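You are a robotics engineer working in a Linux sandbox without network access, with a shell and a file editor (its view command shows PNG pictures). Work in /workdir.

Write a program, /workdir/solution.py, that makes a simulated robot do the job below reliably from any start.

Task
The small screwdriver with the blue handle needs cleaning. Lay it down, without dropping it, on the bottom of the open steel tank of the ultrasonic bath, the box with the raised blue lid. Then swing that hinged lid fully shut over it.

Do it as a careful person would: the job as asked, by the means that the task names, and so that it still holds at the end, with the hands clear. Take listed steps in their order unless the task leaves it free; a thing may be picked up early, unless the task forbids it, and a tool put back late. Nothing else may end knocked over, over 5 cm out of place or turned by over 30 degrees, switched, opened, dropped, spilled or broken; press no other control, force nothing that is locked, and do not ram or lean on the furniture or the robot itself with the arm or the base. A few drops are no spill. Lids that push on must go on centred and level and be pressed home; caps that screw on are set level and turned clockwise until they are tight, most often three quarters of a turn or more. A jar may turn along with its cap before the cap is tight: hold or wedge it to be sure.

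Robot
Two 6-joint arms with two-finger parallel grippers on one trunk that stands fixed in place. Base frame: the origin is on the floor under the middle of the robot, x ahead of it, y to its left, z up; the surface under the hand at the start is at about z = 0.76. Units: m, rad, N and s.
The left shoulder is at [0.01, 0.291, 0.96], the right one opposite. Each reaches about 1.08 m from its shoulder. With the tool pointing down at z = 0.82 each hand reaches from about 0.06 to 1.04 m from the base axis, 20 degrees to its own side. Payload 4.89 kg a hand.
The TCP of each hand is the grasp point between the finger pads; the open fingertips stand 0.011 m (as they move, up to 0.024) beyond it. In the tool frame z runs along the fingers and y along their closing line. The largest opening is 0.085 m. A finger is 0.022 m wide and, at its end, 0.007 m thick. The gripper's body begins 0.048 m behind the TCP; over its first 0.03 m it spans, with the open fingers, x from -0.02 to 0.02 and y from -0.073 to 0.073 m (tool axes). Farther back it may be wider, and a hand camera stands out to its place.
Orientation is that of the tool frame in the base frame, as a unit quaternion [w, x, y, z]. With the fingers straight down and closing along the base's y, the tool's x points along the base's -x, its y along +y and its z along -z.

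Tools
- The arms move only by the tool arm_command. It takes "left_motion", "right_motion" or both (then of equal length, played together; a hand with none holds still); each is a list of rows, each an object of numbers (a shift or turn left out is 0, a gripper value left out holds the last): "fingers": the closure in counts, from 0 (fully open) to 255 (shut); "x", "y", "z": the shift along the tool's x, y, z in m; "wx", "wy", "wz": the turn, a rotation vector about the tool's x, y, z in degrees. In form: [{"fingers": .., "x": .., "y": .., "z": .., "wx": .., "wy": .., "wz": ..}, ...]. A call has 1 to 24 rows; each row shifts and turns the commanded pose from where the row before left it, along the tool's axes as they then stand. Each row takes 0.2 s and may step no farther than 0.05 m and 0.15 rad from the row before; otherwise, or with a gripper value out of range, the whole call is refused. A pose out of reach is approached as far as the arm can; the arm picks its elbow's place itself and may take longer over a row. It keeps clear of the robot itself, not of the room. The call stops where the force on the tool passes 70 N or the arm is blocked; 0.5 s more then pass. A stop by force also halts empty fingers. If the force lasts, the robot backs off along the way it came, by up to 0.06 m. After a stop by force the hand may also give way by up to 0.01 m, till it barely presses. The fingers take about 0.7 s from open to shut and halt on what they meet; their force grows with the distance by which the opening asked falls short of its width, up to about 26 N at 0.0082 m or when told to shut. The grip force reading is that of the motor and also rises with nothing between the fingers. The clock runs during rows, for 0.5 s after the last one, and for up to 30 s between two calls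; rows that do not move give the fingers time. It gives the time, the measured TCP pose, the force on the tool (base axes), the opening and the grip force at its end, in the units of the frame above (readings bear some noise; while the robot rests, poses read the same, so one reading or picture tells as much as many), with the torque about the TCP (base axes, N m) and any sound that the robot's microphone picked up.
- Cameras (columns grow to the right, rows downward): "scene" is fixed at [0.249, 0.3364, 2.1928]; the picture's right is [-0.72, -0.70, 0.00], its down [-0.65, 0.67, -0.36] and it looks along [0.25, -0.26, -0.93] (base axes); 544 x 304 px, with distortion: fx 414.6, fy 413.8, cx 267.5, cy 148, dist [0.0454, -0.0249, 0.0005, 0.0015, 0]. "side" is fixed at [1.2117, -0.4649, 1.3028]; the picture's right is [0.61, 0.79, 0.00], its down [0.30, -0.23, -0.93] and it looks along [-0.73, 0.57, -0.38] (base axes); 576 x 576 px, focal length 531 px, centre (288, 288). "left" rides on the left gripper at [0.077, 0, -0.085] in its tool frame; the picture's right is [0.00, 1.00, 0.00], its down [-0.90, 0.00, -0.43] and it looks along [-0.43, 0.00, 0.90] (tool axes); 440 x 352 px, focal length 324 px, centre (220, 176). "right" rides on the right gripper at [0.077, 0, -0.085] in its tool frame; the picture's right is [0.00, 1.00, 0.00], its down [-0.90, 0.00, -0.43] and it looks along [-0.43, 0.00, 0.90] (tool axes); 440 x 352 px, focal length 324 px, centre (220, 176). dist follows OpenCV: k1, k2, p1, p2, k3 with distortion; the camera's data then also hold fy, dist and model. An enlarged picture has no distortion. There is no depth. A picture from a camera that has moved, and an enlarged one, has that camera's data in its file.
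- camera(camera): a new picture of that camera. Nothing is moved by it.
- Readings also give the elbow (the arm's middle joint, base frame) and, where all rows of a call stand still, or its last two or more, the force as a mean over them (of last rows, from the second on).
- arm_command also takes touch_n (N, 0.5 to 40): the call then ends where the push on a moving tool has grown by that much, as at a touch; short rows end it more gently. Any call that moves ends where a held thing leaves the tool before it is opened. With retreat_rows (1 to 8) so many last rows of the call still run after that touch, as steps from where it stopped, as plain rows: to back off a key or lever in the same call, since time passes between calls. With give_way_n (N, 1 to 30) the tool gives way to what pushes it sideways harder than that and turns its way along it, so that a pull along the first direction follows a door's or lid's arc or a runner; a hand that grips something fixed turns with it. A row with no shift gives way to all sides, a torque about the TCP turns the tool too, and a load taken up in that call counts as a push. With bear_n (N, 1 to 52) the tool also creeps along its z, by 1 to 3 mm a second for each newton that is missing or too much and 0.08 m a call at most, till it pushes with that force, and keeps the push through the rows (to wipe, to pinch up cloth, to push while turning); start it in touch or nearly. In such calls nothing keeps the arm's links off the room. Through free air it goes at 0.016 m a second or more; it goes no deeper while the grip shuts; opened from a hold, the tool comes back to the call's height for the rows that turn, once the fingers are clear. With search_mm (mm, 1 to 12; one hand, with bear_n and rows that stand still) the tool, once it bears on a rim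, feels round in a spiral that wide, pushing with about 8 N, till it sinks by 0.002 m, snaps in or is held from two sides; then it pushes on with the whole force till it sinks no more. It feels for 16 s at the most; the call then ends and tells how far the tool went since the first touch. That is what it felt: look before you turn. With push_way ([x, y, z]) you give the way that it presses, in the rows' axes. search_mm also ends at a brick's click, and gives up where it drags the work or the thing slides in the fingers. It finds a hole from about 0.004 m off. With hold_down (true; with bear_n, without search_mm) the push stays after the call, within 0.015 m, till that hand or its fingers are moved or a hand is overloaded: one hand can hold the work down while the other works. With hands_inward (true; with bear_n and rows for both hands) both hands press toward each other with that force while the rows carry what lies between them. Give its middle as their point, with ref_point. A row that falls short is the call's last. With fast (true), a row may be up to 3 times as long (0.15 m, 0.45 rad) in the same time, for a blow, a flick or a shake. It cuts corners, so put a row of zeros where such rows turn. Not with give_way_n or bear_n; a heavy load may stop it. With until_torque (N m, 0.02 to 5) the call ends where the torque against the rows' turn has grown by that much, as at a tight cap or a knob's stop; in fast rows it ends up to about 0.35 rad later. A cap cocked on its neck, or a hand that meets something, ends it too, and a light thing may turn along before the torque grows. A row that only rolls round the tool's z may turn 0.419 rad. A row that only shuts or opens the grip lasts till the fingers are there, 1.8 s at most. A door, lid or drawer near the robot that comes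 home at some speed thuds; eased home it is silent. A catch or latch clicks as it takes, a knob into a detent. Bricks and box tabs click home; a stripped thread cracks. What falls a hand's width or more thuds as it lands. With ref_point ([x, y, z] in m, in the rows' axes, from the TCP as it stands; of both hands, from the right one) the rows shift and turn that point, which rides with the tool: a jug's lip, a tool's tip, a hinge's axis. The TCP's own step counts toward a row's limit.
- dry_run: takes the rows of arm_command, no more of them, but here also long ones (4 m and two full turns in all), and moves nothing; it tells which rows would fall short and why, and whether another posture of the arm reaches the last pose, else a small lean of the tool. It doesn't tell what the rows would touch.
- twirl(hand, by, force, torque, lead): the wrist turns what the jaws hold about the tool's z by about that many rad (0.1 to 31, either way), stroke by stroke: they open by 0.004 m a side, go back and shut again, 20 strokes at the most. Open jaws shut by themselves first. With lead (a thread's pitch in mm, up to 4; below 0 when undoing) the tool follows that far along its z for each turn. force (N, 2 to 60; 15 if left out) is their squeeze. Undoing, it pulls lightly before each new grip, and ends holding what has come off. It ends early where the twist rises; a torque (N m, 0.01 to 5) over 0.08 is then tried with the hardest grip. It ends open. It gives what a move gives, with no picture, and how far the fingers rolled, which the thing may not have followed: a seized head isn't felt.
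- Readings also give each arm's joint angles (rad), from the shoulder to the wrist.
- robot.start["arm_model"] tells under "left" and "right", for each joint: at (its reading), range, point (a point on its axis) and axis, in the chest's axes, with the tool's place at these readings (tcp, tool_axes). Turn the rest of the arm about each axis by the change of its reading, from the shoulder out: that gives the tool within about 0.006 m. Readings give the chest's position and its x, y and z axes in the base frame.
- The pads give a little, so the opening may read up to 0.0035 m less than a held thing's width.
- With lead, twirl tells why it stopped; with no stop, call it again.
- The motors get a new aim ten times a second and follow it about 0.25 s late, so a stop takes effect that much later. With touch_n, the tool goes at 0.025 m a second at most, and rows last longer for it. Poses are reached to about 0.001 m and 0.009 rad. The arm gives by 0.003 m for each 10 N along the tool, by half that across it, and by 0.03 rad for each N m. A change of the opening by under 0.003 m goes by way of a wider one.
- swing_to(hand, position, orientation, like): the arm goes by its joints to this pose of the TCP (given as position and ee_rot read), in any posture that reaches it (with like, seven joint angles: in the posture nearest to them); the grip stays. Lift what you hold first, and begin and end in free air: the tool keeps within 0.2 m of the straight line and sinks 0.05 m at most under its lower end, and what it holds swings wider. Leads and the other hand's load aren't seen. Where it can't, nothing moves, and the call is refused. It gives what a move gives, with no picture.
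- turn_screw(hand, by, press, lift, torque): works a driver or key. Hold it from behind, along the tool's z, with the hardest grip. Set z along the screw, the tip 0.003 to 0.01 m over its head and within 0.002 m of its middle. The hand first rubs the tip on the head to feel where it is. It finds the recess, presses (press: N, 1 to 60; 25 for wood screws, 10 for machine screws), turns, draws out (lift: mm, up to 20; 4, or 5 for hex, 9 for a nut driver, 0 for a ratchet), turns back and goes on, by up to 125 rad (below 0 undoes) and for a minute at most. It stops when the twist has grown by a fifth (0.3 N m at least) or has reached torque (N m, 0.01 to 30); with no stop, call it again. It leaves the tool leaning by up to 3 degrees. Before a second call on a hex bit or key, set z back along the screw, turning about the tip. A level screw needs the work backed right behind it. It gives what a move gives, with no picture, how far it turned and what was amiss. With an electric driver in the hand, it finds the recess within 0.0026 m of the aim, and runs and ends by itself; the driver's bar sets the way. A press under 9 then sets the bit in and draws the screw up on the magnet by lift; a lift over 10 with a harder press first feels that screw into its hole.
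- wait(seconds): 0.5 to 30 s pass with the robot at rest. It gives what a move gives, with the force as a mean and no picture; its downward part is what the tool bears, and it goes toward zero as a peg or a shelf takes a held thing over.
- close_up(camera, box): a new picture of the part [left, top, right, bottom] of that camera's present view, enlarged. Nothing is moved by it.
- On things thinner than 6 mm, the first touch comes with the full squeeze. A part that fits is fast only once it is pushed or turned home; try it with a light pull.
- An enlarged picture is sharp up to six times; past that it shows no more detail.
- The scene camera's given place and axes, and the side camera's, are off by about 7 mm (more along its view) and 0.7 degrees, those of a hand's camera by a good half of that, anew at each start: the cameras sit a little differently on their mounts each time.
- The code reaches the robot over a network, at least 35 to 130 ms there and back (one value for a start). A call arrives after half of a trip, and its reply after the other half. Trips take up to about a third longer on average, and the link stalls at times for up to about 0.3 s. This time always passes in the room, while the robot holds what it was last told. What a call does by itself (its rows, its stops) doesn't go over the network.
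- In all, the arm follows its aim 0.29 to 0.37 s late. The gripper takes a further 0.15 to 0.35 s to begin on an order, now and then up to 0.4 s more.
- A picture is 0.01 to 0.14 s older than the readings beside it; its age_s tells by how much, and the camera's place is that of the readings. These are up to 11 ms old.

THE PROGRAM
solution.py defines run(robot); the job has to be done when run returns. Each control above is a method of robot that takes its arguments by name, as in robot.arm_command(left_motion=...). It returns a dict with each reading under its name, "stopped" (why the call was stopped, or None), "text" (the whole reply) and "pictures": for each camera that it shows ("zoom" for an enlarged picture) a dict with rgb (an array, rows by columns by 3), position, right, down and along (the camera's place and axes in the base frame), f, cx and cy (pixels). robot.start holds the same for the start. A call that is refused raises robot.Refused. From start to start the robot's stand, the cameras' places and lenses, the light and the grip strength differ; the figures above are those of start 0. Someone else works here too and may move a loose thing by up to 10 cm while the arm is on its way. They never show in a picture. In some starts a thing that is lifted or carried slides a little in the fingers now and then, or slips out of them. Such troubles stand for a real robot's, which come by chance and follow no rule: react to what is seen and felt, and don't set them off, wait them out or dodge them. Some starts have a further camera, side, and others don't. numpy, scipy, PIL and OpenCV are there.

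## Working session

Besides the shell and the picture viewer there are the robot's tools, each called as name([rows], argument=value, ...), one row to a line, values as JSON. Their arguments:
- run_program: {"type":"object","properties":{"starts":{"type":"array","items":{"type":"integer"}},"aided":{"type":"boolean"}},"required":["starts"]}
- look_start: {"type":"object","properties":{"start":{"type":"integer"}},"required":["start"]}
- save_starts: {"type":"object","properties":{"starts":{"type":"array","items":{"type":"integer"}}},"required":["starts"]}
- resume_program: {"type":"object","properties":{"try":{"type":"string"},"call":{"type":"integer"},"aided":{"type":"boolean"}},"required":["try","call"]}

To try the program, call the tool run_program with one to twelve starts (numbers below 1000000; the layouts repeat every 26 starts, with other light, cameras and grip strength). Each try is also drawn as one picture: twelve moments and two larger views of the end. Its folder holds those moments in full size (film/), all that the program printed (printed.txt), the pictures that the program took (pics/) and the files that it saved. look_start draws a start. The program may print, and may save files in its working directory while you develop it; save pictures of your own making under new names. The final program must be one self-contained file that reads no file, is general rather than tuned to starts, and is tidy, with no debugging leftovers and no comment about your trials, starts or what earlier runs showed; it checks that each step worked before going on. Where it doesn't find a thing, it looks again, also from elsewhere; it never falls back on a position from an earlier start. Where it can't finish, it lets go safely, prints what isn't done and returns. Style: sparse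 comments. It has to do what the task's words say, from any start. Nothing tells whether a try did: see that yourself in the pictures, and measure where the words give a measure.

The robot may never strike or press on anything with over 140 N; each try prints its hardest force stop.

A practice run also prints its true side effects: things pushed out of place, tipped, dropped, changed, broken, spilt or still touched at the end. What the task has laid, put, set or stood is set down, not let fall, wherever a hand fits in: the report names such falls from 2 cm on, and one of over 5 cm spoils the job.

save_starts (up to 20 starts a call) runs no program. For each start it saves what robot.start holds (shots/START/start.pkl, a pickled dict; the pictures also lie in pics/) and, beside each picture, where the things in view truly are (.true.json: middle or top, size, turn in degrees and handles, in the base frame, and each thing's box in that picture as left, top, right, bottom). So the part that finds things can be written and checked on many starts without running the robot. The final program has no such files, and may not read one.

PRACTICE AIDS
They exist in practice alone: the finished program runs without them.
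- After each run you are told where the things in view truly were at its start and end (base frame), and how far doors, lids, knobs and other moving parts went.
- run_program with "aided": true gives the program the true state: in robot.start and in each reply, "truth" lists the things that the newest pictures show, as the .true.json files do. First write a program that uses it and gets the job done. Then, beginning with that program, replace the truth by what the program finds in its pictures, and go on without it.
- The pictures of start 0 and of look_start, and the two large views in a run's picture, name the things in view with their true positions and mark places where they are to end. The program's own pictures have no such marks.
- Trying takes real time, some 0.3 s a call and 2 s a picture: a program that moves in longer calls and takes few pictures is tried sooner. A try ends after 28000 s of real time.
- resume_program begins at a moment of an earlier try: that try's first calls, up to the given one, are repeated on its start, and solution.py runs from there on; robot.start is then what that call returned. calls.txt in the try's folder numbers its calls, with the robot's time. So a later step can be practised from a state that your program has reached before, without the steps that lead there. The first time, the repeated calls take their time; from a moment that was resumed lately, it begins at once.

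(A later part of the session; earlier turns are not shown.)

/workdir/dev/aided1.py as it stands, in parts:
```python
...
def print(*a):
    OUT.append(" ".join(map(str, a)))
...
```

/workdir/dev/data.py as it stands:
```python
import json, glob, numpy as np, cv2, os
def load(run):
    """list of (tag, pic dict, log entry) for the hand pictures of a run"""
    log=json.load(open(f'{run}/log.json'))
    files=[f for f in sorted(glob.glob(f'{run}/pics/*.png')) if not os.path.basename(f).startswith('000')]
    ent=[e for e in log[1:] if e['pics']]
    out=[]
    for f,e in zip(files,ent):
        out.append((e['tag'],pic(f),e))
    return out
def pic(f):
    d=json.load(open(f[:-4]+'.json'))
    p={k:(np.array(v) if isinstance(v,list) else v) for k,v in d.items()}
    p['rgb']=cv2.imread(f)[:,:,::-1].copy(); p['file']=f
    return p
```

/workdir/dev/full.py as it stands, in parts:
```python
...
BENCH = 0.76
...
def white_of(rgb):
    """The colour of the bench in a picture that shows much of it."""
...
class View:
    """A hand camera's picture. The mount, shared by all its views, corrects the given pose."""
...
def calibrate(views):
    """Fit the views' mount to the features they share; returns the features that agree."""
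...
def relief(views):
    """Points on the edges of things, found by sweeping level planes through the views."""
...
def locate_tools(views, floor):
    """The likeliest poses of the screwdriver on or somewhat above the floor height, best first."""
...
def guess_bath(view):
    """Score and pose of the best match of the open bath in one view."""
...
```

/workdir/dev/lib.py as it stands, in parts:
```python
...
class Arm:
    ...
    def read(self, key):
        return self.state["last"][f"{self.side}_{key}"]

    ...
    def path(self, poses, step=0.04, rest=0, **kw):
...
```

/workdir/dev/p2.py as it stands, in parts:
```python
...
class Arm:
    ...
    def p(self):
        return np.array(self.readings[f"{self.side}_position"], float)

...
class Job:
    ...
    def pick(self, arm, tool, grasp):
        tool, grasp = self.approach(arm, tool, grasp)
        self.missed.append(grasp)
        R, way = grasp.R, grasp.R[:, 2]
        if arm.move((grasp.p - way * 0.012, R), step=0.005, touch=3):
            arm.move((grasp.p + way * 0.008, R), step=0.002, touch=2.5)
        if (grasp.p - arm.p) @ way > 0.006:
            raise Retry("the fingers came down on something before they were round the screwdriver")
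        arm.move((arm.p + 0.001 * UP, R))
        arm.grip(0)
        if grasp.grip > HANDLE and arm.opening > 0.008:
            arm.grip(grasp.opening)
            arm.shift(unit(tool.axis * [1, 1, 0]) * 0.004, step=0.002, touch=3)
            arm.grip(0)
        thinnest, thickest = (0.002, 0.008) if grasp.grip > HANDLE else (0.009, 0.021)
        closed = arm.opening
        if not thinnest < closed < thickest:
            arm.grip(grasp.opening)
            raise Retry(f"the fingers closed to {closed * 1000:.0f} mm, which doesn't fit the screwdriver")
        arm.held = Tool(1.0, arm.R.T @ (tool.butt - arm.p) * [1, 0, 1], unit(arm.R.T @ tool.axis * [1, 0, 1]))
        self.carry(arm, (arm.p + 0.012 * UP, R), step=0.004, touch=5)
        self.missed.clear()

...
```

```bash
cd /workdir && cat dev/p1.py dev/p2.py dev/trace.py dev/stress.py > solution.py && python -c "import solution"
```

```text
(no output)
```

run_program(starts=[2,9,12,14,15,18,22,23], aided=true)

```text
start 2: the simulator could not run this start; take another

start 9: the simulator could not run this start; take another

start 12: the simulator could not run this start; take another

start 14: the simulator could not run this start; take another

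start 15: the simulator could not run this start; take another

start 18: the simulator could not run this start; take another

start 22: the simulator could not run this start; take another

start 23: the simulator could not run this start; take another
```

```bash
cd /workdir; ls runs | tail -10; ls -la runs/018_start2 2>/dev/null; df -h /workdir /tmp | cat; free -m; du -sh runs shots; ps aux --sort=-%mem | head -5 | cut -c1-150
```

```text
017_start808080
017_start999331
018_start12
018_start14
018_start15
018_start18
018_start2
018_start22
018_start23
018_start9
total 80
drwxr-xr-x  4 agent agent  4096 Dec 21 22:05 .
drwxr-xr-x 67 agent agent  4096 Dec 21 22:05 ..
drwxr-xr-x  2 agent agent  4096 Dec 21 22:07 .link
drwxr-xr-x  2 agent agent  4096 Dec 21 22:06 pics
-rw-r--r--  1 agent agent    26 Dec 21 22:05 printed.txt
-rw-r--r--  1 agent agent 59585 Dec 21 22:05 solution.py
Filesystem      Size  Used Avail Use% Mounted on
/dev/vda        252G  2.2G   79G   3% /
/dev/vda        252G  2.2G   79G   3% /
               total        used        free      shared  buff/cache   available
Mem:            3987         344        3485          13         383        3643
Swap:              0           0           0
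778M	runs
90M	shots
USER       PID %CPU %MEM    VSZ   RSS TTY      STAT START   TIME COMMAND
root         1  0.5  0.3  68456 14016 ?        S<Ll 19:00   0:56 /process_api --firecracker-init --addr 0.0.0.0:2024 --max-ws-buffer-size 32768 --bloc
agent      445  0.0  0.1   6132  5180 ?        Ss   19:00   0:00 bash /dev/fd/3
agent     4159  0.0  0.1   7112  4224 ?        R    22:07   0:00 ps aux --sort=-%mem
```

```bash
cd /workdir && for s in 2 9 12 14 15 18 22 23; do echo "$s: $(cat runs/018_start$s/printed.txt | tr '\n' ' ') pics $(ls runs/018_start$s/pics | grep -c png) last $(ls runs/018_start$s/pics | tail -1)"; done
```

```text
2: ('drop', 'left', 3, 0.25)  pics 15 last 027_right.png
9: ('drop', 'right', 6, 0.5)  pics 15 last 027_right.png
12: ('loosen', 'left', 3, 0.5, 0)  pics 15 last 027_right.png
14: ('drop', 'left', 3, 0.12)  pics 20 last 041_left.png
15: ('drop', 'left', 3, 0.35)  pics 15 last 027_right.png
18: ('drop', 'right', 5, 0.6)  pics 20 last 041_left.png
22: ('tool', (-0.03, 0.03))  pics 20 last 040_left.png
23: ('bath', (-0.012, 0.008))  pics 20 last 041_left.png
```

run_program(starts=[24,25,19,16], aided=true)

```text
start 24: the program ran to its end; ended at 453 s after 187 calls; force stops 0; side effects: none; picture: runs/019_start24/film.png
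truly, at the start (base frame, m): stubby screwdriver middle [0.744, 0.339, 0.768], turned 142.0 degrees; bath tank top [0.56, -0.258, 0.814], turned -180.0 degrees; bath lid middle [0.56, -0.327, 0.941], turned to 100.0 degrees (shut 0.0, open 100.0); ultrasonic bath plug middle [0.33, -0.388, 0.84], turned -180.0 degrees; start button middle [0.505, -0.182, 0.813], slid to -0.0 (shut 0.0, open 0.002); ultrasonic bath middle [0.56, -0.242, 0.82], turned -180.0 degrees; measuring jug middle [0.29, -0.24, 0.832], turned 90.0 degrees; ultrasonic bath cord middle [0.389, -0.343, 0.771]
truly, at the end (base frame, m): stubby screwdriver middle [0.558, -0.249, 0.822], turned -33.0 degrees; bath lid middle [0.56, -0.255, 0.883], turned to -0.0 degrees (shut 0.0, open 100.0); ultrasonic bath plug middle [0.33, -0.388, 0.84], turned -180.0 degrees; test lead socket middle [0.506, 0.368, 0.78], turned -30.0 degrees; measuring jug middle [0.29, -0.24, 0.832], turned 90.0 degrees; ultrasonic bath cord middle [0.389, -0.343, 0.771]; ultrasonic bath middle [0.56, -0.241, 0.82], turned -180.0 degrees; start button middle [0.505, -0.182, 0.813], slid to -0.0 (shut 0.0, open 0.002); esc key middle [0.543, 0.572, 0.778], slid to -0.0 (shut 0.0, open 0.003); usb extension lead middle [0.554, 0.318, 0.763]; ordinal key middle [0.569, 0.571, 0.778], slid to -0.0 (shut 0.0, open 0.003)
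truly, parts that move: bath lid turns from 0 (shut) to 100 (open) degrees: 100 at the start, -0 to 100 on the way, -0 at the end; start button slides from 0 (shut) to 2 (open) mm: -0 at the start, -0 to -0 on the way, -0 at the end; charging button slides from 0 (shut) to 2 (open) mm: -0 at the start, -0 to -0 on the way, -0 at the end; esc key slides from 0 (shut) to 3 (open) mm: -0 at the start, -0 to -0 on the way, -0 at the end; ordinal key slides from 0 (shut) to 3 (open) mm: -0 at the start, -0 to -0 on the way, -0 at the end; shift key slides from 0 (shut) to 3 (open) mm: -0 at the start, -0 to -0 on the way, -0 at the end; ctrl key slides from 0 (shut) to 3 (open) mm: -0 at the start, -0 to -0 on the way, -0 at the end; caps key slides from 0 (shut) to 3 (open) mm: -0 at the start, -0 to -0 on the way, -0 at the end
('drop', 'left', 3, 0.2)
Trying again: the screwdriver slipped out of the fingers.
Trying again: the fingers came down on something before they were round the screwdriver.
Trying again: the screwdriver slipped out of the fingers.
Done: the screwdriver lies in the tank and the lid is shut.

start 25: the program ran to its end; ended at 371 s after 155 calls; force stops 0; side effects: none; picture: runs/019_start25/film.png
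truly, at the start (base frame, m): stubby screwdriver middle [0.744, 0.339, 0.768], turned 142.0 degrees; bath tank top [0.56, -0.258, 0.814], turned -180.0 degrees; bath lid middle [0.56, -0.327, 0.941], turned to 100.0 degrees (shut 0.0, open 100.0); ultrasonic bath middle [0.56, -0.241, 0.82], turned -180.0 degrees; ultrasonic bath plug middle [0.33, -0.388, 0.84], turned -180.0 degrees; start button middle [0.505, -0.182, 0.813], slid to -0.0 (shut 0.0, open 0.002); ultrasonic bath cord middle [0.389, -0.343, 0.771]; charging button middle [0.571, 0.262, 0.794], slid to -0.0 (shut 0.0, open 0.002); measuring jug middle [0.29, -0.24, 0.832], turned 90.0 degrees; usb plug middle [0.507, 0.237, 0.764], turned -91.0 degrees; phone middle [0.655, 0.215, 0.797], turned 90.0 degrees; test weight middle [0.67, 0.095, 0.787], turned -90.0 degrees
truly, at the end (base frame, m): stubby screwdriver middle [0.56, -0.249, 0.822], turned -33.0 degrees; bath lid middle [0.56, -0.255, 0.883], turned to -0.0 degrees (shut 0.0, open 100.0); ultrasonic bath plug middle [0.33, -0.388, 0.84], turned -180.0 degrees; test lead socket middle [0.506, 0.368, 0.78], turned -30.0 degrees; measuring jug middle [0.29, -0.24, 0.832], turned 90.0 degrees; ultrasonic bath cord middle [0.389, -0.343, 0.771]; ultrasonic bath middle [0.56, -0.241, 0.82], turned -180.0 degrees; start button middle [0.505, -0.182, 0.813], slid to -0.0 (shut 0.0, open 0.002); usb extension lead middle [0.554, 0.318, 0.763]; ordinal key middle [0.568, 0.571, 0.778], slid to -0.0 (shut 0.0, open 0.003)
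truly, parts that move: bath lid turns from 0 (shut) to 100 (open) degrees: 100 at the start, -0 to 100 on the way, -0 at the end; start button slides from 0 (shut) to 2 (open) mm: -0 at the start, -0 to -0 on the way, -0 at the end; charging button slides from 0 (shut) to 2 (open) mm: -0 at the start, -0 to -0 on the way, -0 at the end; esc key slides from 0 (shut) to 3 (open) mm: -0 at the start, -0 to -0 on the way, -0 at the end; ordinal key slides from 0 (shut) to 3 (open) mm: -0 at the start, -0 to -0 on the way, -0 at the end; tab key slides from 0 (shut) to 3 (open) mm: -0 at the start, -0 to -0 on the way, -0 at the end; shift key slides from 0 (shut) to 3 (open) mm: -0 at the start, -0 to -0 on the way, -0 at the end; ctrl key slides from 0 (shut) to 3 (open) mm: -0 at the start, -0 to -0 on the way, -0 at the end
('drop', 'right', 3, 0.85)
Trying again: the screwdriver slipped out of the fingers.
Done: the screwdriver lies in the tank and the lid is shut.

start 19: the program ran to its end; ended at 456 s after 185 calls; force stops 0; side effects: none; picture: runs/019_start19/film.png
truly, at the start (base frame, m): stubby screwdriver middle [0.744, 0.339, 0.768], turned 142.0 degrees; bath tank top [0.56, -0.258, 0.814], turned -180.0 degrees; bath lid middle [0.56, -0.327, 0.941], turned to 100.0 degrees (shut 0.0, open 100.0); ultrasonic bath plug middle [0.33, -0.388, 0.84], turned -180.0 degrees; ultrasonic bath middle [0.56, -0.242, 0.82], turned -180.0 degrees; start button middle [0.505, -0.182, 0.813], slid to -0.0 (shut 0.0, open 0.002); measuring jug middle [0.29, -0.24, 0.832], turned 90.0 degrees; ultrasonic bath cord middle [0.389, -0.343, 0.771]
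truly, at the end (base frame, m): stubby screwdriver middle [0.559, -0.248, 0.822], turned -33.0 degrees; bath tank top [0.56, -0.258, 0.814], turned -180.0 degrees; bath lid middle [0.56, -0.255, 0.883], turned to -0.0 degrees (shut 0.0, open 100.0); ultrasonic bath plug middle [0.33, -0.388, 0.84], turned -180.0 degrees; test lead socket middle [0.506, 0.368, 0.78], turned -30.0 degrees; measuring jug middle [0.29, -0.24, 0.832], turned 90.0 degrees; ultrasonic bath cord middle [0.389, -0.343, 0.771]; ultrasonic bath middle [0.56, -0.241, 0.82], turned -180.0 degrees; charging button middle [0.571, 0.262, 0.794], slid to -0.0 (shut 0.0, open 0.002); esc key middle [0.543, 0.572, 0.778], slid to -0.0 (shut 0.0, open 0.003); start button middle [0.505, -0.182, 0.813], slid to -0.0 (shut 0.0, open 0.002); usb extension lead middle [0.554, 0.318, 0.763]; ordinal key middle [0.569, 0.571, 0.778], slid to -0.0 (shut 0.0, open 0.003)
truly, parts that move: bath lid turns from 0 (shut) to 100 (open) degrees: 100 at the start, -0 to 100 on the way, -0 at the end; start button slides from 0 (shut) to 2 (open) mm: -0 at the start, -0 to -0 on the way, -0 at the end; charging button slides from 0 (shut) to 2 (open) mm: -0 at the start, -0 to -0 on the way, -0 at the end; esc key slides from 0 (shut) to 3 (open) mm: -0 at the start, -0 to -0 on the way, -0 at the end; ordinal key slides from 0 (shut) to 3 (open) mm: -0 at the start, -0 to -0 on the way, -0 at the end; shift key slides from 0 (shut) to 3 (open) mm: -0 at the start, -0 to -0 on the way, -0 at the end; ctrl key slides from 0 (shut) to 3 (open) mm: -0 at the start, -0 to -0 on the way, -0 at the end; caps key slides from 0 (shut) to 3 (open) mm: -0 at the start, -0 to -0 on the way, -0 at the end
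('drop', 'right', 5, 0.2)
Trying again: the screwdriver slipped out of the fingers.
Done: the screwdriver lies in the tank and the lid is shut.

start 16: the program ran to its end; ended at 302 s after 124 calls; force stops 0; side effects: none; picture: runs/019_start16/film.png
truly, at the start (base frame, m): stubby screwdriver middle [0.744, 0.289, 0.768], turned 142.0 degrees; bath tank top [0.56, -0.308, 0.814], turned -180.0 degrees; bath lid middle [0.56, -0.377, 0.941], turned to 100.0 degrees (shut 0.0, open 100.0); ultrasonic bath plug middle [0.33, -0.438, 0.84], turned -180.0 degrees; ultrasonic bath middle [0.56, -0.291, 0.82], turned -180.0 degrees
truly, at the end (base frame, m): stubby screwdriver middle [0.559, -0.299, 0.822], turned -33.0 degrees; bath lid middle [0.56, -0.305, 0.883], turned to -0.0 degrees (shut 0.0, open 100.0); ultrasonic bath plug middle [0.33, -0.438, 0.84], turned -180.0 degrees; measuring jug middle [0.29, -0.29, 0.832], turned 90.0 degrees; ultrasonic bath cord middle [0.389, -0.393, 0.771]; start button middle [0.505, -0.232, 0.813], slid to -0.0 (shut 0.0, open 0.002); ultrasonic bath middle [0.56, -0.291, 0.82], turned -180.0 degrees; test lead socket middle [0.506, 0.318, 0.78], turned -30.0 degrees; esc key middle [0.542, 0.522, 0.778], slid to -0.0 (shut 0.0, open 0.003); ordinal key middle [0.568, 0.521, 0.778], slid to -0.0 (shut 0.0, open 0.003); function one key middle [0.543, 0.561, 0.778], slid to -0.0 (shut 0.0, open 0.003); one key middle [0.569, 0.541, 0.778], slid to -0.0 (shut 0.0, open 0.003); tab key middle [0.588, 0.526, 0.778], slid to -0.0 (shut 0.0, open 0.003); banana plug middle [0.597, 0.436, 0.765], turned -87.0 degrees; two key middle [0.569, 0.561, 0.778], slid to -0.0 (shut 0.0, open 0.003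); function two key middle [0.543, 0.581, 0.778], slid to -0.0 (shut 0.0, open 0.003)
truly, parts that move: bath lid turns from 0 (shut) to 100 (open) degrees: 100 at the start, -0 to 100 on the way, -0 at the end; charging button slides from 0 (shut) to 2 (open) mm: -0 at the start, -0 to -0 on the way, -0 at the end; esc key slides from 0 (shut) to 3 (open) mm: -0 at the start, -0 to -0 on the way, -0 at the end; ordinal key slides from 0 (shut) to 3 (open) mm: -0 at the start, -0 to -0 on the way, -0 at the end; function one key slides from 0 (shut) to 3 (open) mm: -0 at the start, -0 to -0 on the way, -0 at the end; one key slides from 0 (shut) to 3 (open) mm: -0 at the start, -0 to -0 on the way, -0 at the end; tab key slides from 0 (shut) to 3 (open) mm: -0 at the start, -0 to -0 on the way, -0 at the end; two key slides from 0 (shut) to 3 (open) mm: -0 at the start, -0 to -0 on the way, -0 at the end
('drop', 'left', 3, 0.55)
Trying again: the screwdriver slipped out of the fingers.
Done: the screwdriver lies in the tank and the lid is shut.
```

```bash
cd /workdir; grep -h '^\*\*' runs/019_*/trace.txt | cut -c1-150; grep -A32 '^\*\*' runs/019_start24/trace.txt | grep -vE "relief|locate_tools|close look" | cut -c1-135; cat > dev/t_mem.py <<'EOF'
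import sys,glob,resource,time; sys.path.insert(0,'dev')
from data import pic
from full import *
def rss(tag): print(tag, resource.getrusage(resource.RUSAGE_SELF).ru_maxrss//1024,'MB', f"{time.process_time():.1f}s")
P=[pic(f) for f in sorted(glob.glob('runs/017_start1237/pics/*_left.png')) if '/000_' not in f][:8]
rss('start'); mount=np.zeros(6); V=[View(p,mount,white_of(P[0]['rgb']),.0853) for p in P]; rss('views')
guess_bath(V[0]); rss('guess_bath'); calibrate(V); rss('calibrate'); locate_tools(V[3:],BENCH); rss('locate'); relief(V); rss('relief')
EOF
python dev/t_mem.py; dmesg 2>/dev/null | tail -3
```

```text
** ('drop', 'left', 3, 0.55) at [0.5885,0.1386,0.8987] open 0.0001 -> [{'centre': [0.557, 0.013, 0.768], 'yaw': -119.0, 'tilt': 0, 'foot_top_z': [0.76
** ('drop', 'right', 5, 0.2) at [ 0.617 ,-0.1422, 0.9357] open 0.0 -> [{'centre': [0.652, -0.145, 0.768], 'yaw': 0.0, 'tilt': 120, 'foot_top_z': [0.75
** ('drop', 'left', 3, 0.2) at [0.6558,0.2988,0.8978] open 0.0 -> [{'centre': [0.656, 0.313, 0.771], 'yaw': -136.0, 'tilt': 50, 'foot_top_z': [0.754, 
** ('drop', 'right', 3, 0.85) at [ 0.6092,-0.0972, 0.9369] open 0.0001 -> [{'centre': [0.702, -0.119, 0.768], 'yaw': 3.0, 'tilt': 120, 'foot_top_z': [
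** ('drop', 'left', 3, 0.2) at [0.6558,0.2988,0.8978] open 0.0 -> [{'centre': [0.656, 0.313, 0.771], 'yaw': -136.0, 'tilt': 50, 'foot_t
133 lay_on_bench raised Retry('the screwdriver slipped out of the fingers')
150 inspect (14s) None
168 likely_places (5s) [[0.658 ,0.3143,0.768 ] [0.6656,0.5573,0.768 ] [0.5728,0.5557,0.768 ]]
184 inspect (38s) T(0.60 mid [0.6569,0.3127,0.7717] yaw -135.9 pitch -1.5)
184 tank_grasp (0s) None
184 freest_grasp (10s) G([0.6763,0.3316,0.7907] yaw 44 z [ 0.19, 0.18,-0.97] g 0.026)
228    left touch at [0.6748,0.3302,0.7964] open 0.028 F [0.4, 0.6, 0.8] 
228 pick raised Retry('the fingers came down on something before they were round the screwdriver')
244 inspect (33s) T(0.59 mid [0.6568,0.3114,0.7709] yaw -133.0 pitch -3.9)
244 tank_grasp (0s) None
244 freest_grasp (10s) G([0.6685,0.3239,0.7906] yaw 47 z [ 0.18, 0.19,-0.97] g 0.036)
286    left touch at [0.6677,0.323 ,0.7953] open 0.0274 F [0.4, 0.0, 1.2] 
288    left None at [0.668 ,0.3241,0.7961] open 0.0158 F [0.1, 0.4, -0.1] 
290 pick (18s) None
290 free_spot (0s) [0.5 ,0.  ,0.76]
316    left stopped in row 6 (left hand): the held thing left the tool; the commanded pose is now the measured one at [0.5011,0.0182,0.
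317 lay_on_bench raised Retry('the screwdriver slipped out of the fingers')
334 inspect (13s) T(0.48 mid [0.5345,0.0067,0.768 ] yaw -98.7 pitch -0.0)
334 tank_grasp (1s) G([ 0.5329,-0.0037, 0.7842] yaw -99 z [ 0., 0.,-1.] g 0.0685)
start 96 MB 0.8s
views 145 MB 1.0s
guess_bath 148 MB 1.2s
calibrate 179 MB 2.7s
locate 179 MB 9.2s
relief 214 MB 20.1s
```

```bash
cd /workdir && python - <<'EOF'
s=open('dev/p2.py').read()
old="""        if (grasp.p - arm.p) @ way > 0.006:
"""
assert s.count(old)==1
s=s.replace(old,"""        # A shallow hold may slip, so it is accepted only after others have failed.
        if arm.p[2] - grasp.p[2] > min(0.0025 + 0.001 * len(self.missed), 0.0065):
""")
open('dev/p2.py','w').write(s)
EOF
cat dev/p1.py dev/p2.py dev/trace.py dev/stress.py > solution.py && python -c "import solution"
```

```text
(no output)
```

run_program(starts=[2,9,12,18,22,23], aided=true)

```text
start 2: the program ran to its end; ended at 469 s after 188 calls; force stops 0; side effects: none; picture: runs/020_start2/film.png
truly, at the start (base frame, m): stubby screwdriver middle [0.744, 0.339, 0.768], turned 142.0 degrees; bath tank top [0.56, -0.258, 0.814], turned -180.0 degrees; bath lid middle [0.56, -0.327, 0.941], turned to 100.0 degrees (shut 0.0, open 100.0); ultrasonic bath middle [0.56, -0.242, 0.82], turned -180.0 degrees; start button middle [0.505, -0.182, 0.813], slid to -0.0 (shut 0.0, open 0.002); charging button middle [0.571, 0.262, 0.794], slid to -0.0 (shut 0.0, open 0.002); test weight middle [0.67, 0.095, 0.787], turned -90.0 degrees; phone middle [0.655, 0.215, 0.797], turned 90.0 degrees
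truly, at the end (base frame, m): stubby screwdriver middle [0.559, -0.25, 0.822], turned -33.0 degrees; bath tank top [0.56, -0.258, 0.814], turned -180.0 degrees; bath lid middle [0.56, -0.255, 0.883], turned to -0.0 degrees (shut 0.0, open 100.0); ultrasonic bath plug middle [0.33, -0.388, 0.84], turned -180.0 degrees; test lead socket middle [0.506, 0.368, 0.78], turned -30.0 degrees; measuring jug middle [0.29, -0.24, 0.832], turned 90.0 degrees; ultrasonic bath cord middle [0.389, -0.343, 0.771]; ultrasonic bath middle [0.56, -0.242, 0.82], turned -180.0 degrees; charging button middle [0.571, 0.262, 0.794], slid to -0.0 (shut 0.0, open 0.002); start button middle [0.505, -0.182, 0.813], slid to -0.0 (shut 0.0, open 0.002); esc key middle [0.543, 0.572, 0.778], slid to -0.0 (shut 0.0, open 0.003); usb extension lead middle [0.554, 0.318, 0.763]; ordinal key middle [0.569, 0.571, 0.778], slid to -0.0 (shut 0.0, open 0.003)
truly, parts that move: bath lid turns from 0 (shut) to 100 (open) degrees: 100 at the start, -0 to 100 on the way, -0 at the end; start button slides from 0 (shut) to 2 (open) mm: -0 at the start, -0 to -0 on the way, -0 at the end; charging button slides from 0 (shut) to 2 (open) mm: -0 at the start, -0 to -0 on the way, -0 at the end; esc key slides from 0 (shut) to 3 (open) mm: -0 at the start, -0 to -0 on the way, -0 at the end; ordinal key slides from 0 (shut) to 3 (open) mm: -0 at the start, -0 to -0 on the way, -0 at the end; shift key slides from 0 (shut) to 3 (open) mm: -0 at the start, -0 to -0 on the way, -0 at the end; ctrl key slides from 0 (shut) to 3 (open) mm: -0 at the start, -0 to -0 on the way, -0 at the end; caps key slides from 0 (shut) to 3 (open) mm: -0 at the start, -0 to -0 on the way, -0 at the end
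('drop', 'left', 3, 0.25)
Trying again: the screwdriver slipped out of the fingers.
Trying again: the fingers came down on something before they were round the screwdriver.
Done: the screwdriver lies in the tank and the lid is shut.

start 9: the program ran to its end; ended at 473 s after 207 calls; force stops 0; side effects: none; picture: runs/020_start9/film.png
truly, at the start (base frame, m): stubby screwdriver middle [0.744, 0.389, 0.768], turned 142.0 degrees; bath tank top [0.56, -0.208, 0.814], turned -180.0 degrees; bath lid middle [0.56, -0.277, 0.941], turned to 100.0 degrees (shut 0.0, open 100.0); ultrasonic bath plug middle [0.33, -0.338, 0.84], turned -180.0 degrees; start button middle [0.505, -0.132, 0.813], slid to -0.0 (shut 0.0, open 0.002); ultrasonic bath middle [0.56, -0.192, 0.82], turned -180.0 degrees; measuring jug middle [0.29, -0.19, 0.832], turned 90.0 degrees; ultrasonic bath cord middle [0.389, -0.293, 0.771]
truly, at the end (base frame, m): stubby screwdriver middle [0.565, -0.204, 0.822], turned -34.0 degrees; bath tank top [0.56, -0.208, 0.814], turned -180.0 degrees; bath lid middle [0.56, -0.277, 0.941], turned to 100.0 degrees (shut 0.0, open 100.0); ultrasonic bath plug middle [0.33, -0.338, 0.84], turned -180.0 degrees; test lead socket middle [0.506, 0.418, 0.78], turned -30.0 degrees; charging button middle [0.571, 0.312, 0.794], slid to -0.0 (shut 0.0, open 0.002); ultrasonic bath cord middle [0.389, -0.293, 0.771]; usb extension lead middle [0.554, 0.368, 0.763]; usb plug middle [0.507, 0.286, 0.764], turned -91.0 degrees; measuring jug middle [0.29, -0.19, 0.832], turned 90.0 degrees
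truly, parts that move: bath lid turns from 0 (shut) to 100 (open) degrees: 100 at the start, 100 to 100 on the way, 100 at the end; start button slides from 0 (shut) to 2 (open) mm: -0 at the start, -0 to -0 on the way, -0 at the end; charging button slides from 0 (shut) to 2 (open) mm: -0 at the start, -0 to -0 on the way, -0 at the end; esc key slides from 0 (shut) to 3 (open) mm: -0 at the start, -0 to -0 on the way, -0 at the end; shift key slides from 0 (shut) to 3 (open) mm: -0 at the start, -0 to -0 on the way, -0 at the end; ordinal key slides from 0 (shut) to 3 (open) mm: -0 at the start, -0 to -0 on the way, -0 at the end; tab key slides from 0 (shut) to 3 (open) mm: -0 at the start, -0 to -0 on the way, -0 at the end; caps key slides from 0 (shut) to 3 (open) mm: -0 at the start, -0 to -0 on the way, -0 at the end
('drop', 'right', 6, 0.5)
Trying again: the screwdriver slipped out of the fingers.
Stopped: the screwdriver was not found.
Not done: the screwdriver is not in the tank and the lid is not shut.

start 12: the program ran to its end; ended at 373 s after 151 calls; force stops 0; side effects: none; picture: runs/020_start12/film.png
truly, at the start (base frame, m): stubby screwdriver middle [0.744, 0.289, 0.768], turned 142.0 degrees; bath tank top [0.56, -0.308, 0.814], turned -180.0 degrees; bath lid middle [0.56, -0.377, 0.941], turned to 100.0 degrees (shut 0.0, open 100.0); ultrasonic bath plug middle [0.33, -0.438, 0.84], turned -180.0 degrees; ultrasonic bath middle [0.56, -0.291, 0.82], turned -180.0 degrees; ultrasonic bath cord middle [0.389, -0.393, 0.771]
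truly, at the end (base frame, m): stubby screwdriver middle [0.558, -0.3, 0.822], turned -34.0 degrees; bath lid middle [0.56, -0.305, 0.883], turned to -0.0 degrees (shut 0.0, open 100.0); ultrasonic bath plug middle [0.33, -0.438, 0.84], turned -180.0 degrees; measuring jug middle [0.29, -0.29, 0.832], turned 90.0 degrees; ultrasonic bath cord middle [0.389, -0.393, 0.771]; test lead socket middle [0.506, 0.318, 0.78], turned -30.0 degrees; start button middle [0.505, -0.232, 0.813], slid to -0.0 (shut 0.0, open 0.002); ultrasonic bath middle [0.56, -0.291, 0.82], turned -180.0 degrees; esc key middle [0.542, 0.522, 0.778], slid to -0.0 (shut 0.0, open 0.003); ordinal key middle [0.568, 0.521, 0.778], slid to -0.0 (shut 0.0, open 0.003); function one key middle [0.543, 0.561, 0.778], slid to -0.0 (shut 0.0, open 0.003); one key middle [0.569, 0.541, 0.778], slid to -0.0 (shut 0.0, open 0.003); tab key middle [0.588, 0.526, 0.778], slid to -0.0 (shut 0.0, open 0.003); two key middle [0.569, 0.561, 0.778], slid to -0.0 (shut 0.0, open 0.003); function two key middle [0.543, 0.581, 0.778], slid to -0.0 (shut 0.0, open 0.003); q key middle [0.589, 0.551, 0.778], slid to -0.0 (shut 0.0, open 0.003)
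truly, parts that move: bath lid turns from 0 (shut) to 100 (open) degrees: 100 at the start, -0 to 100 on the way, -0 at the end; charging button slides from 0 (shut) to 2 (open) mm: -0 at the start, -0 to -0 on the way, -0 at the end; esc key slides from 0 (shut) to 3 (open) mm: -0 at the start, -0 to -0 on the way, -0 at the end; ordinal key slides from 0 (shut) to 3 (open) mm: -0 at the start, -0 to -0 on the way, -0 at the end; function one key slides from 0 (shut) to 3 (open) mm: -0 at the start, -0 to -0 on the way, -0 at the end; one key slides from 0 (shut) to 3 (open) mm: -0 at the start, -0 to -0 on the way, -0 at the end; tab key slides from 0 (shut) to 3 (open) mm: -0 at the start, -0 to -0 on the way, -0 at the end; two key slides from 0 (shut) to 3 (open) mm: -0 at the start, -0 to -0 on the way, -0 at the end
('loosen', 'left', 3, 0.5, 0)
Trying again: the screwdriver slipped out of the fingers.
Done: the screwdriver lies in the tank and the lid is shut.

start 18: the program ran to its end; ended at 920 s after 415 calls; force stops 0; side effects: none; picture: runs/020_start18/film.png
truly, at the start (base frame, m): stubby screwdriver middle [0.744, 0.289, 0.768], turned 142.0 degrees; bath tank top [0.56, -0.308, 0.814], turned -180.0 degrees; bath lid middle [0.56, -0.377, 0.941], turned to 100.0 degrees (shut 0.0, open 100.0); ultrasonic bath plug middle [0.33, -0.438, 0.84], turned -180.0 degrees; start button middle [0.505, -0.232, 0.813], slid to -0.0 (shut 0.0, open 0.002); test weight middle [0.67, 0.045, 0.787], turned -90.0 degrees; test weight middle [0.67, -0.01, 0.781], turned -90.0 degrees; charging button middle [0.571, 0.212, 0.794], slid to -0.0 (shut 0.0, open 0.002); phone middle [0.655, 0.165, 0.797], turned 90.0 degrees;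 usb plug middle [0.507, 0.186, 0.764], turned -91.0 degrees; ultrasonic bath middle [0.56, -0.292, 0.82], turned -180.0 degrees
truly, at the end (base frame, m): stubby screwdriver middle [0.611, -0.238, 0.818], turned 1.0 degrees; bath tank top [0.56, -0.308, 0.814], turned -180.0 degrees; bath lid middle [0.56, -0.377, 0.941], turned to 100.0 degrees (shut 0.0, open 100.0); ultrasonic bath plug middle [0.33, -0.438, 0.84], turned -180.0 degrees; measuring jug middle [0.29, -0.29, 0.832], turned 90.0 degrees; ultrasonic bath cord middle [0.389, -0.393, 0.771]; test lead socket middle [0.506, 0.318, 0.78], turned -30.0 degrees; start button middle [0.505, -0.232, 0.813], slid to -0.0 (shut 0.0, open 0.002); ultrasonic bath middle [0.56, -0.291, 0.82], turned -180.0 degrees; esc key middle [0.543, 0.522, 0.778], slid to -0.0 (shut 0.0, open 0.003); ordinal key middle [0.569, 0.521, 0.778], slid to -0.0 (shut 0.0, open 0.003); function one key middle [0.543, 0.561, 0.778], slid to -0.0 (shut 0.0, open 0.003); one key middle [0.569, 0.541, 0.778], slid to -0.0 (shut 0.0, open 0.003); tab key middle [0.589, 0.526, 0.778], slid to -0.0 (shut 0.0, open 0.003); earthing snap middle [0.574, 0.492, 0.765], turned 90.0 degrees; banana plug middle [0.598, 0.435, 0.765], turned -87.0 degrees
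truly, parts that move: bath lid turns from 0 (shut) to 100 (open) degrees: 100 at the start, 100 to 100 on the way, 100 at the end; start button slides from 0 (shut) to 2 (open) mm: -0 at the start, -0 to -0 on the way, -0 at the end; charging button slides from 0 (shut) to 2 (open) mm: -0 at the start, -0 to -0 on the way, -0 at the end; esc key slides from 0 (shut) to 3 (open) mm: -0 at the start, -0 to -0 on the way, -0 at the end; ordinal key slides from 0 (shut) to 3 (open) mm: -0 at the start, -0 to -0 on the way, -0 at the end; function one key slides from 0 (shut) to 3 (open) mm: -0 at the start, -0 to -0 on the way, -0 at the end; one key slides from 0 (shut) to 3 (open) mm: -0 at the start, -0 to -0 on the way, -0 at the end; tab key slides from 0 (shut) to 3 (open) mm: -0 at the start, -0 to -0 on the way, -0 at the end
('drop', 'right', 5, 0.6)
Trying again: the screwdriver is not where it was seen.
Trying again: the screwdriver slipped out of the fingers.
Trying again: the hand touched something on its way to the screwdriver.
Trying again: the screwdriver is not where it was seen.
Trying again: the screwdriver is not where it was seen.
Trying again: the screwdriver is not where it was seen.
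Trying again: the screwdriver is not where it was seen.
Trying again: the screwdriver is not where it was seen.
Trying again: the screwdriver is not where it was seen.
Trying again: the screwdriver is not where it was seen.
Trying again: the screwdriver is not where it was seen.
Stopped: too many tries went wrong.
Not done: the screwdriver is not in the tank and the lid is not shut.

start 22: the program ran to its end; ended at 330 s after 135 calls; force stops 0; side effects: none; picture: runs/020_start22/film.png
truly, at the start (base frame, m): stubby screwdriver middle [0.744, 0.339, 0.768], turned 142.0 degrees; bath tank top [0.56, -0.258, 0.814], turned -180.0 degrees; bath lid middle [0.56, -0.327, 0.941], turned to 100.0 degrees (shut 0.0, open 100.0); ultrasonic bath plug middle [0.33, -0.388, 0.84], turned -180.0 degrees; measuring jug middle [0.29, -0.24, 0.832], turned 90.0 degrees; start button middle [0.505, -0.182, 0.813], slid to -0.0 (shut 0.0, open 0.002)
truly, at the end (base frame, m): stubby screwdriver middle [0.559, -0.249, 0.822], turned -34.0 degrees; bath lid middle [0.56, -0.255, 0.883], turned to -0.0 degrees (shut 0.0, open 100.0); ultrasonic bath plug middle [0.33, -0.388, 0.84], turned -180.0 degrees; test lead socket middle [0.506, 0.368, 0.78], turned -30.0 degrees; measuring jug middle [0.29, -0.24, 0.832], turned 90.0 degrees; ultrasonic bath cord middle [0.389, -0.343, 0.771]; ultrasonic bath middle [0.56, -0.241, 0.82], turned -180.0 degrees; esc key middle [0.543, 0.572, 0.778], slid to -0.0 (shut 0.0, open 0.003); usb extension lead middle [0.554, 0.318, 0.763]; start button middle [0.505, -0.182, 0.813], slid to -0.0 (shut 0.0, open 0.002); ordinal key middle [0.569, 0.571, 0.778], slid to -0.0 (shut 0.0, open 0.003)
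truly, parts that move: bath lid turns from 0 (shut) to 100 (open) degrees: 100 at the start, -0 to 100 on the way, -0 at the end; start button slides from 0 (shut) to 2 (open) mm: -0 at the start, -0 to -0 on the way, -0 at the end; charging button slides from 0 (shut) to 2 (open) mm: -0 at the start, -0 to -0 on the way, -0 at the end; esc key slides from 0 (shut) to 3 (open) mm: -0 at the start, -0 to -0 on the way, -0 at the end; ordinal key slides from 0 (shut) to 3 (open) mm: -0 at the start, -0 to -0 on the way, -0 at the end; tab key slides from 0 (shut) to 3 (open) mm: -0 at the start, -0 to -0 on the way, -0 at the end; shift key slides from 0 (shut) to 3 (open) mm: -0 at the start, -0 to -0 on the way, -0 at the end; ctrl key slides from 0 (shut) to 3 (open) mm: -0 at the start, -0 to -0 on the way, -0 at the end
('tool', (-0.03, 0.03))
Trying again: the screwdriver is not where it was seen.
Done: the screwdriver lies in the tank and the lid is shut.

start 23: the program ran to its end; ended at 391 s after 167 calls; force stops 0; side effects: none; picture: runs/020_start23/film.png
truly, at the start (base frame, m): stubby screwdriver middle [0.744, 0.339, 0.768], turned 142.0 degrees; bath tank top [0.56, -0.258, 0.814], turned -180.0 degrees; bath lid middle [0.56, -0.327, 0.941], turned to 100.0 degrees (shut 0.0, open 100.0); ultrasonic bath plug middle [0.33, -0.388, 0.84], turned -180.0 degrees; start button middle [0.505, -0.182, 0.813], slid to -0.0 (shut 0.0, open 0.002); ultrasonic bath middle [0.56, -0.242, 0.82], turned -180.0 degrees; measuring jug middle [0.29, -0.24, 0.832], turned 90.0 degrees; ultrasonic bath cord middle [0.389, -0.343, 0.771]
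truly, at the end (base frame, m): stubby screwdriver middle [0.558, -0.251, 0.822], turned -34.0 degrees; bath lid middle [0.56, -0.255, 0.883], turned to -0.0 degrees (shut 0.0, open 100.0); ultrasonic bath plug middle [0.33, -0.388, 0.84], turned -180.0 degrees; test lead socket middle [0.506, 0.368, 0.78], turned -30.0 degrees; measuring jug middle [0.29, -0.24, 0.832], turned 90.0 degrees; ultrasonic bath cord middle [0.389, -0.343, 0.771]; ultrasonic bath middle [0.56, -0.242, 0.82], turned -180.0 degrees; charging button middle [0.571, 0.262, 0.794], slid to -0.0 (shut 0.0, open 0.002); esc key middle [0.543, 0.572, 0.778], slid to -0.0 (shut 0.0, open 0.003); start button middle [0.505, -0.182, 0.813], slid to -0.0 (shut 0.0, open 0.002); usb extension lead middle [0.554, 0.318, 0.763]; ordinal key middle [0.569, 0.571, 0.778], slid to -0.0 (shut 0.0, open 0.003); banana plug middle [0.598, 0.485, 0.765], turned -87.0 degrees
truly, parts that move: bath lid turns from 0 (shut) to 100 (open) degrees: 100 at the start, -0 to 100 on the way, -0 at the end; start button slides from 0 (shut) to 2 (open) mm: -0 at the start, -0 to -0 on the way, -0 at the end; charging button slides from 0 (shut) to 2 (open) mm: -0 at the start, -0 to -0 on the way, -0 at the end; esc key slides from 0 (shut) to 3 (open) mm: -0 at the start, -0 to -0 on the way, -0 at the end; ordinal key slides from 0 (shut) to 3 (open) mm: -0 at the start, -0 to -0 on the way, -0 at the end; isolator switch turns from -45 (shut) to 45 (open) degrees: -45 at the start, -45 to -45 on the way, -45 at the end; shift key slides from 0 (shut) to 3 (open) mm: -0 at the start, -0 to -0 on the way, -0 at the end; ctrl key slides from 0 (shut) to 3 (open) mm: -0 at the start, -0 to -0 on the way, -0 at the end
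('bath', (-0.012, 0.008))
Trying again: the bath is not where it was seen.
Done: the screwdriver lies in the tank and the lid is shut.
```

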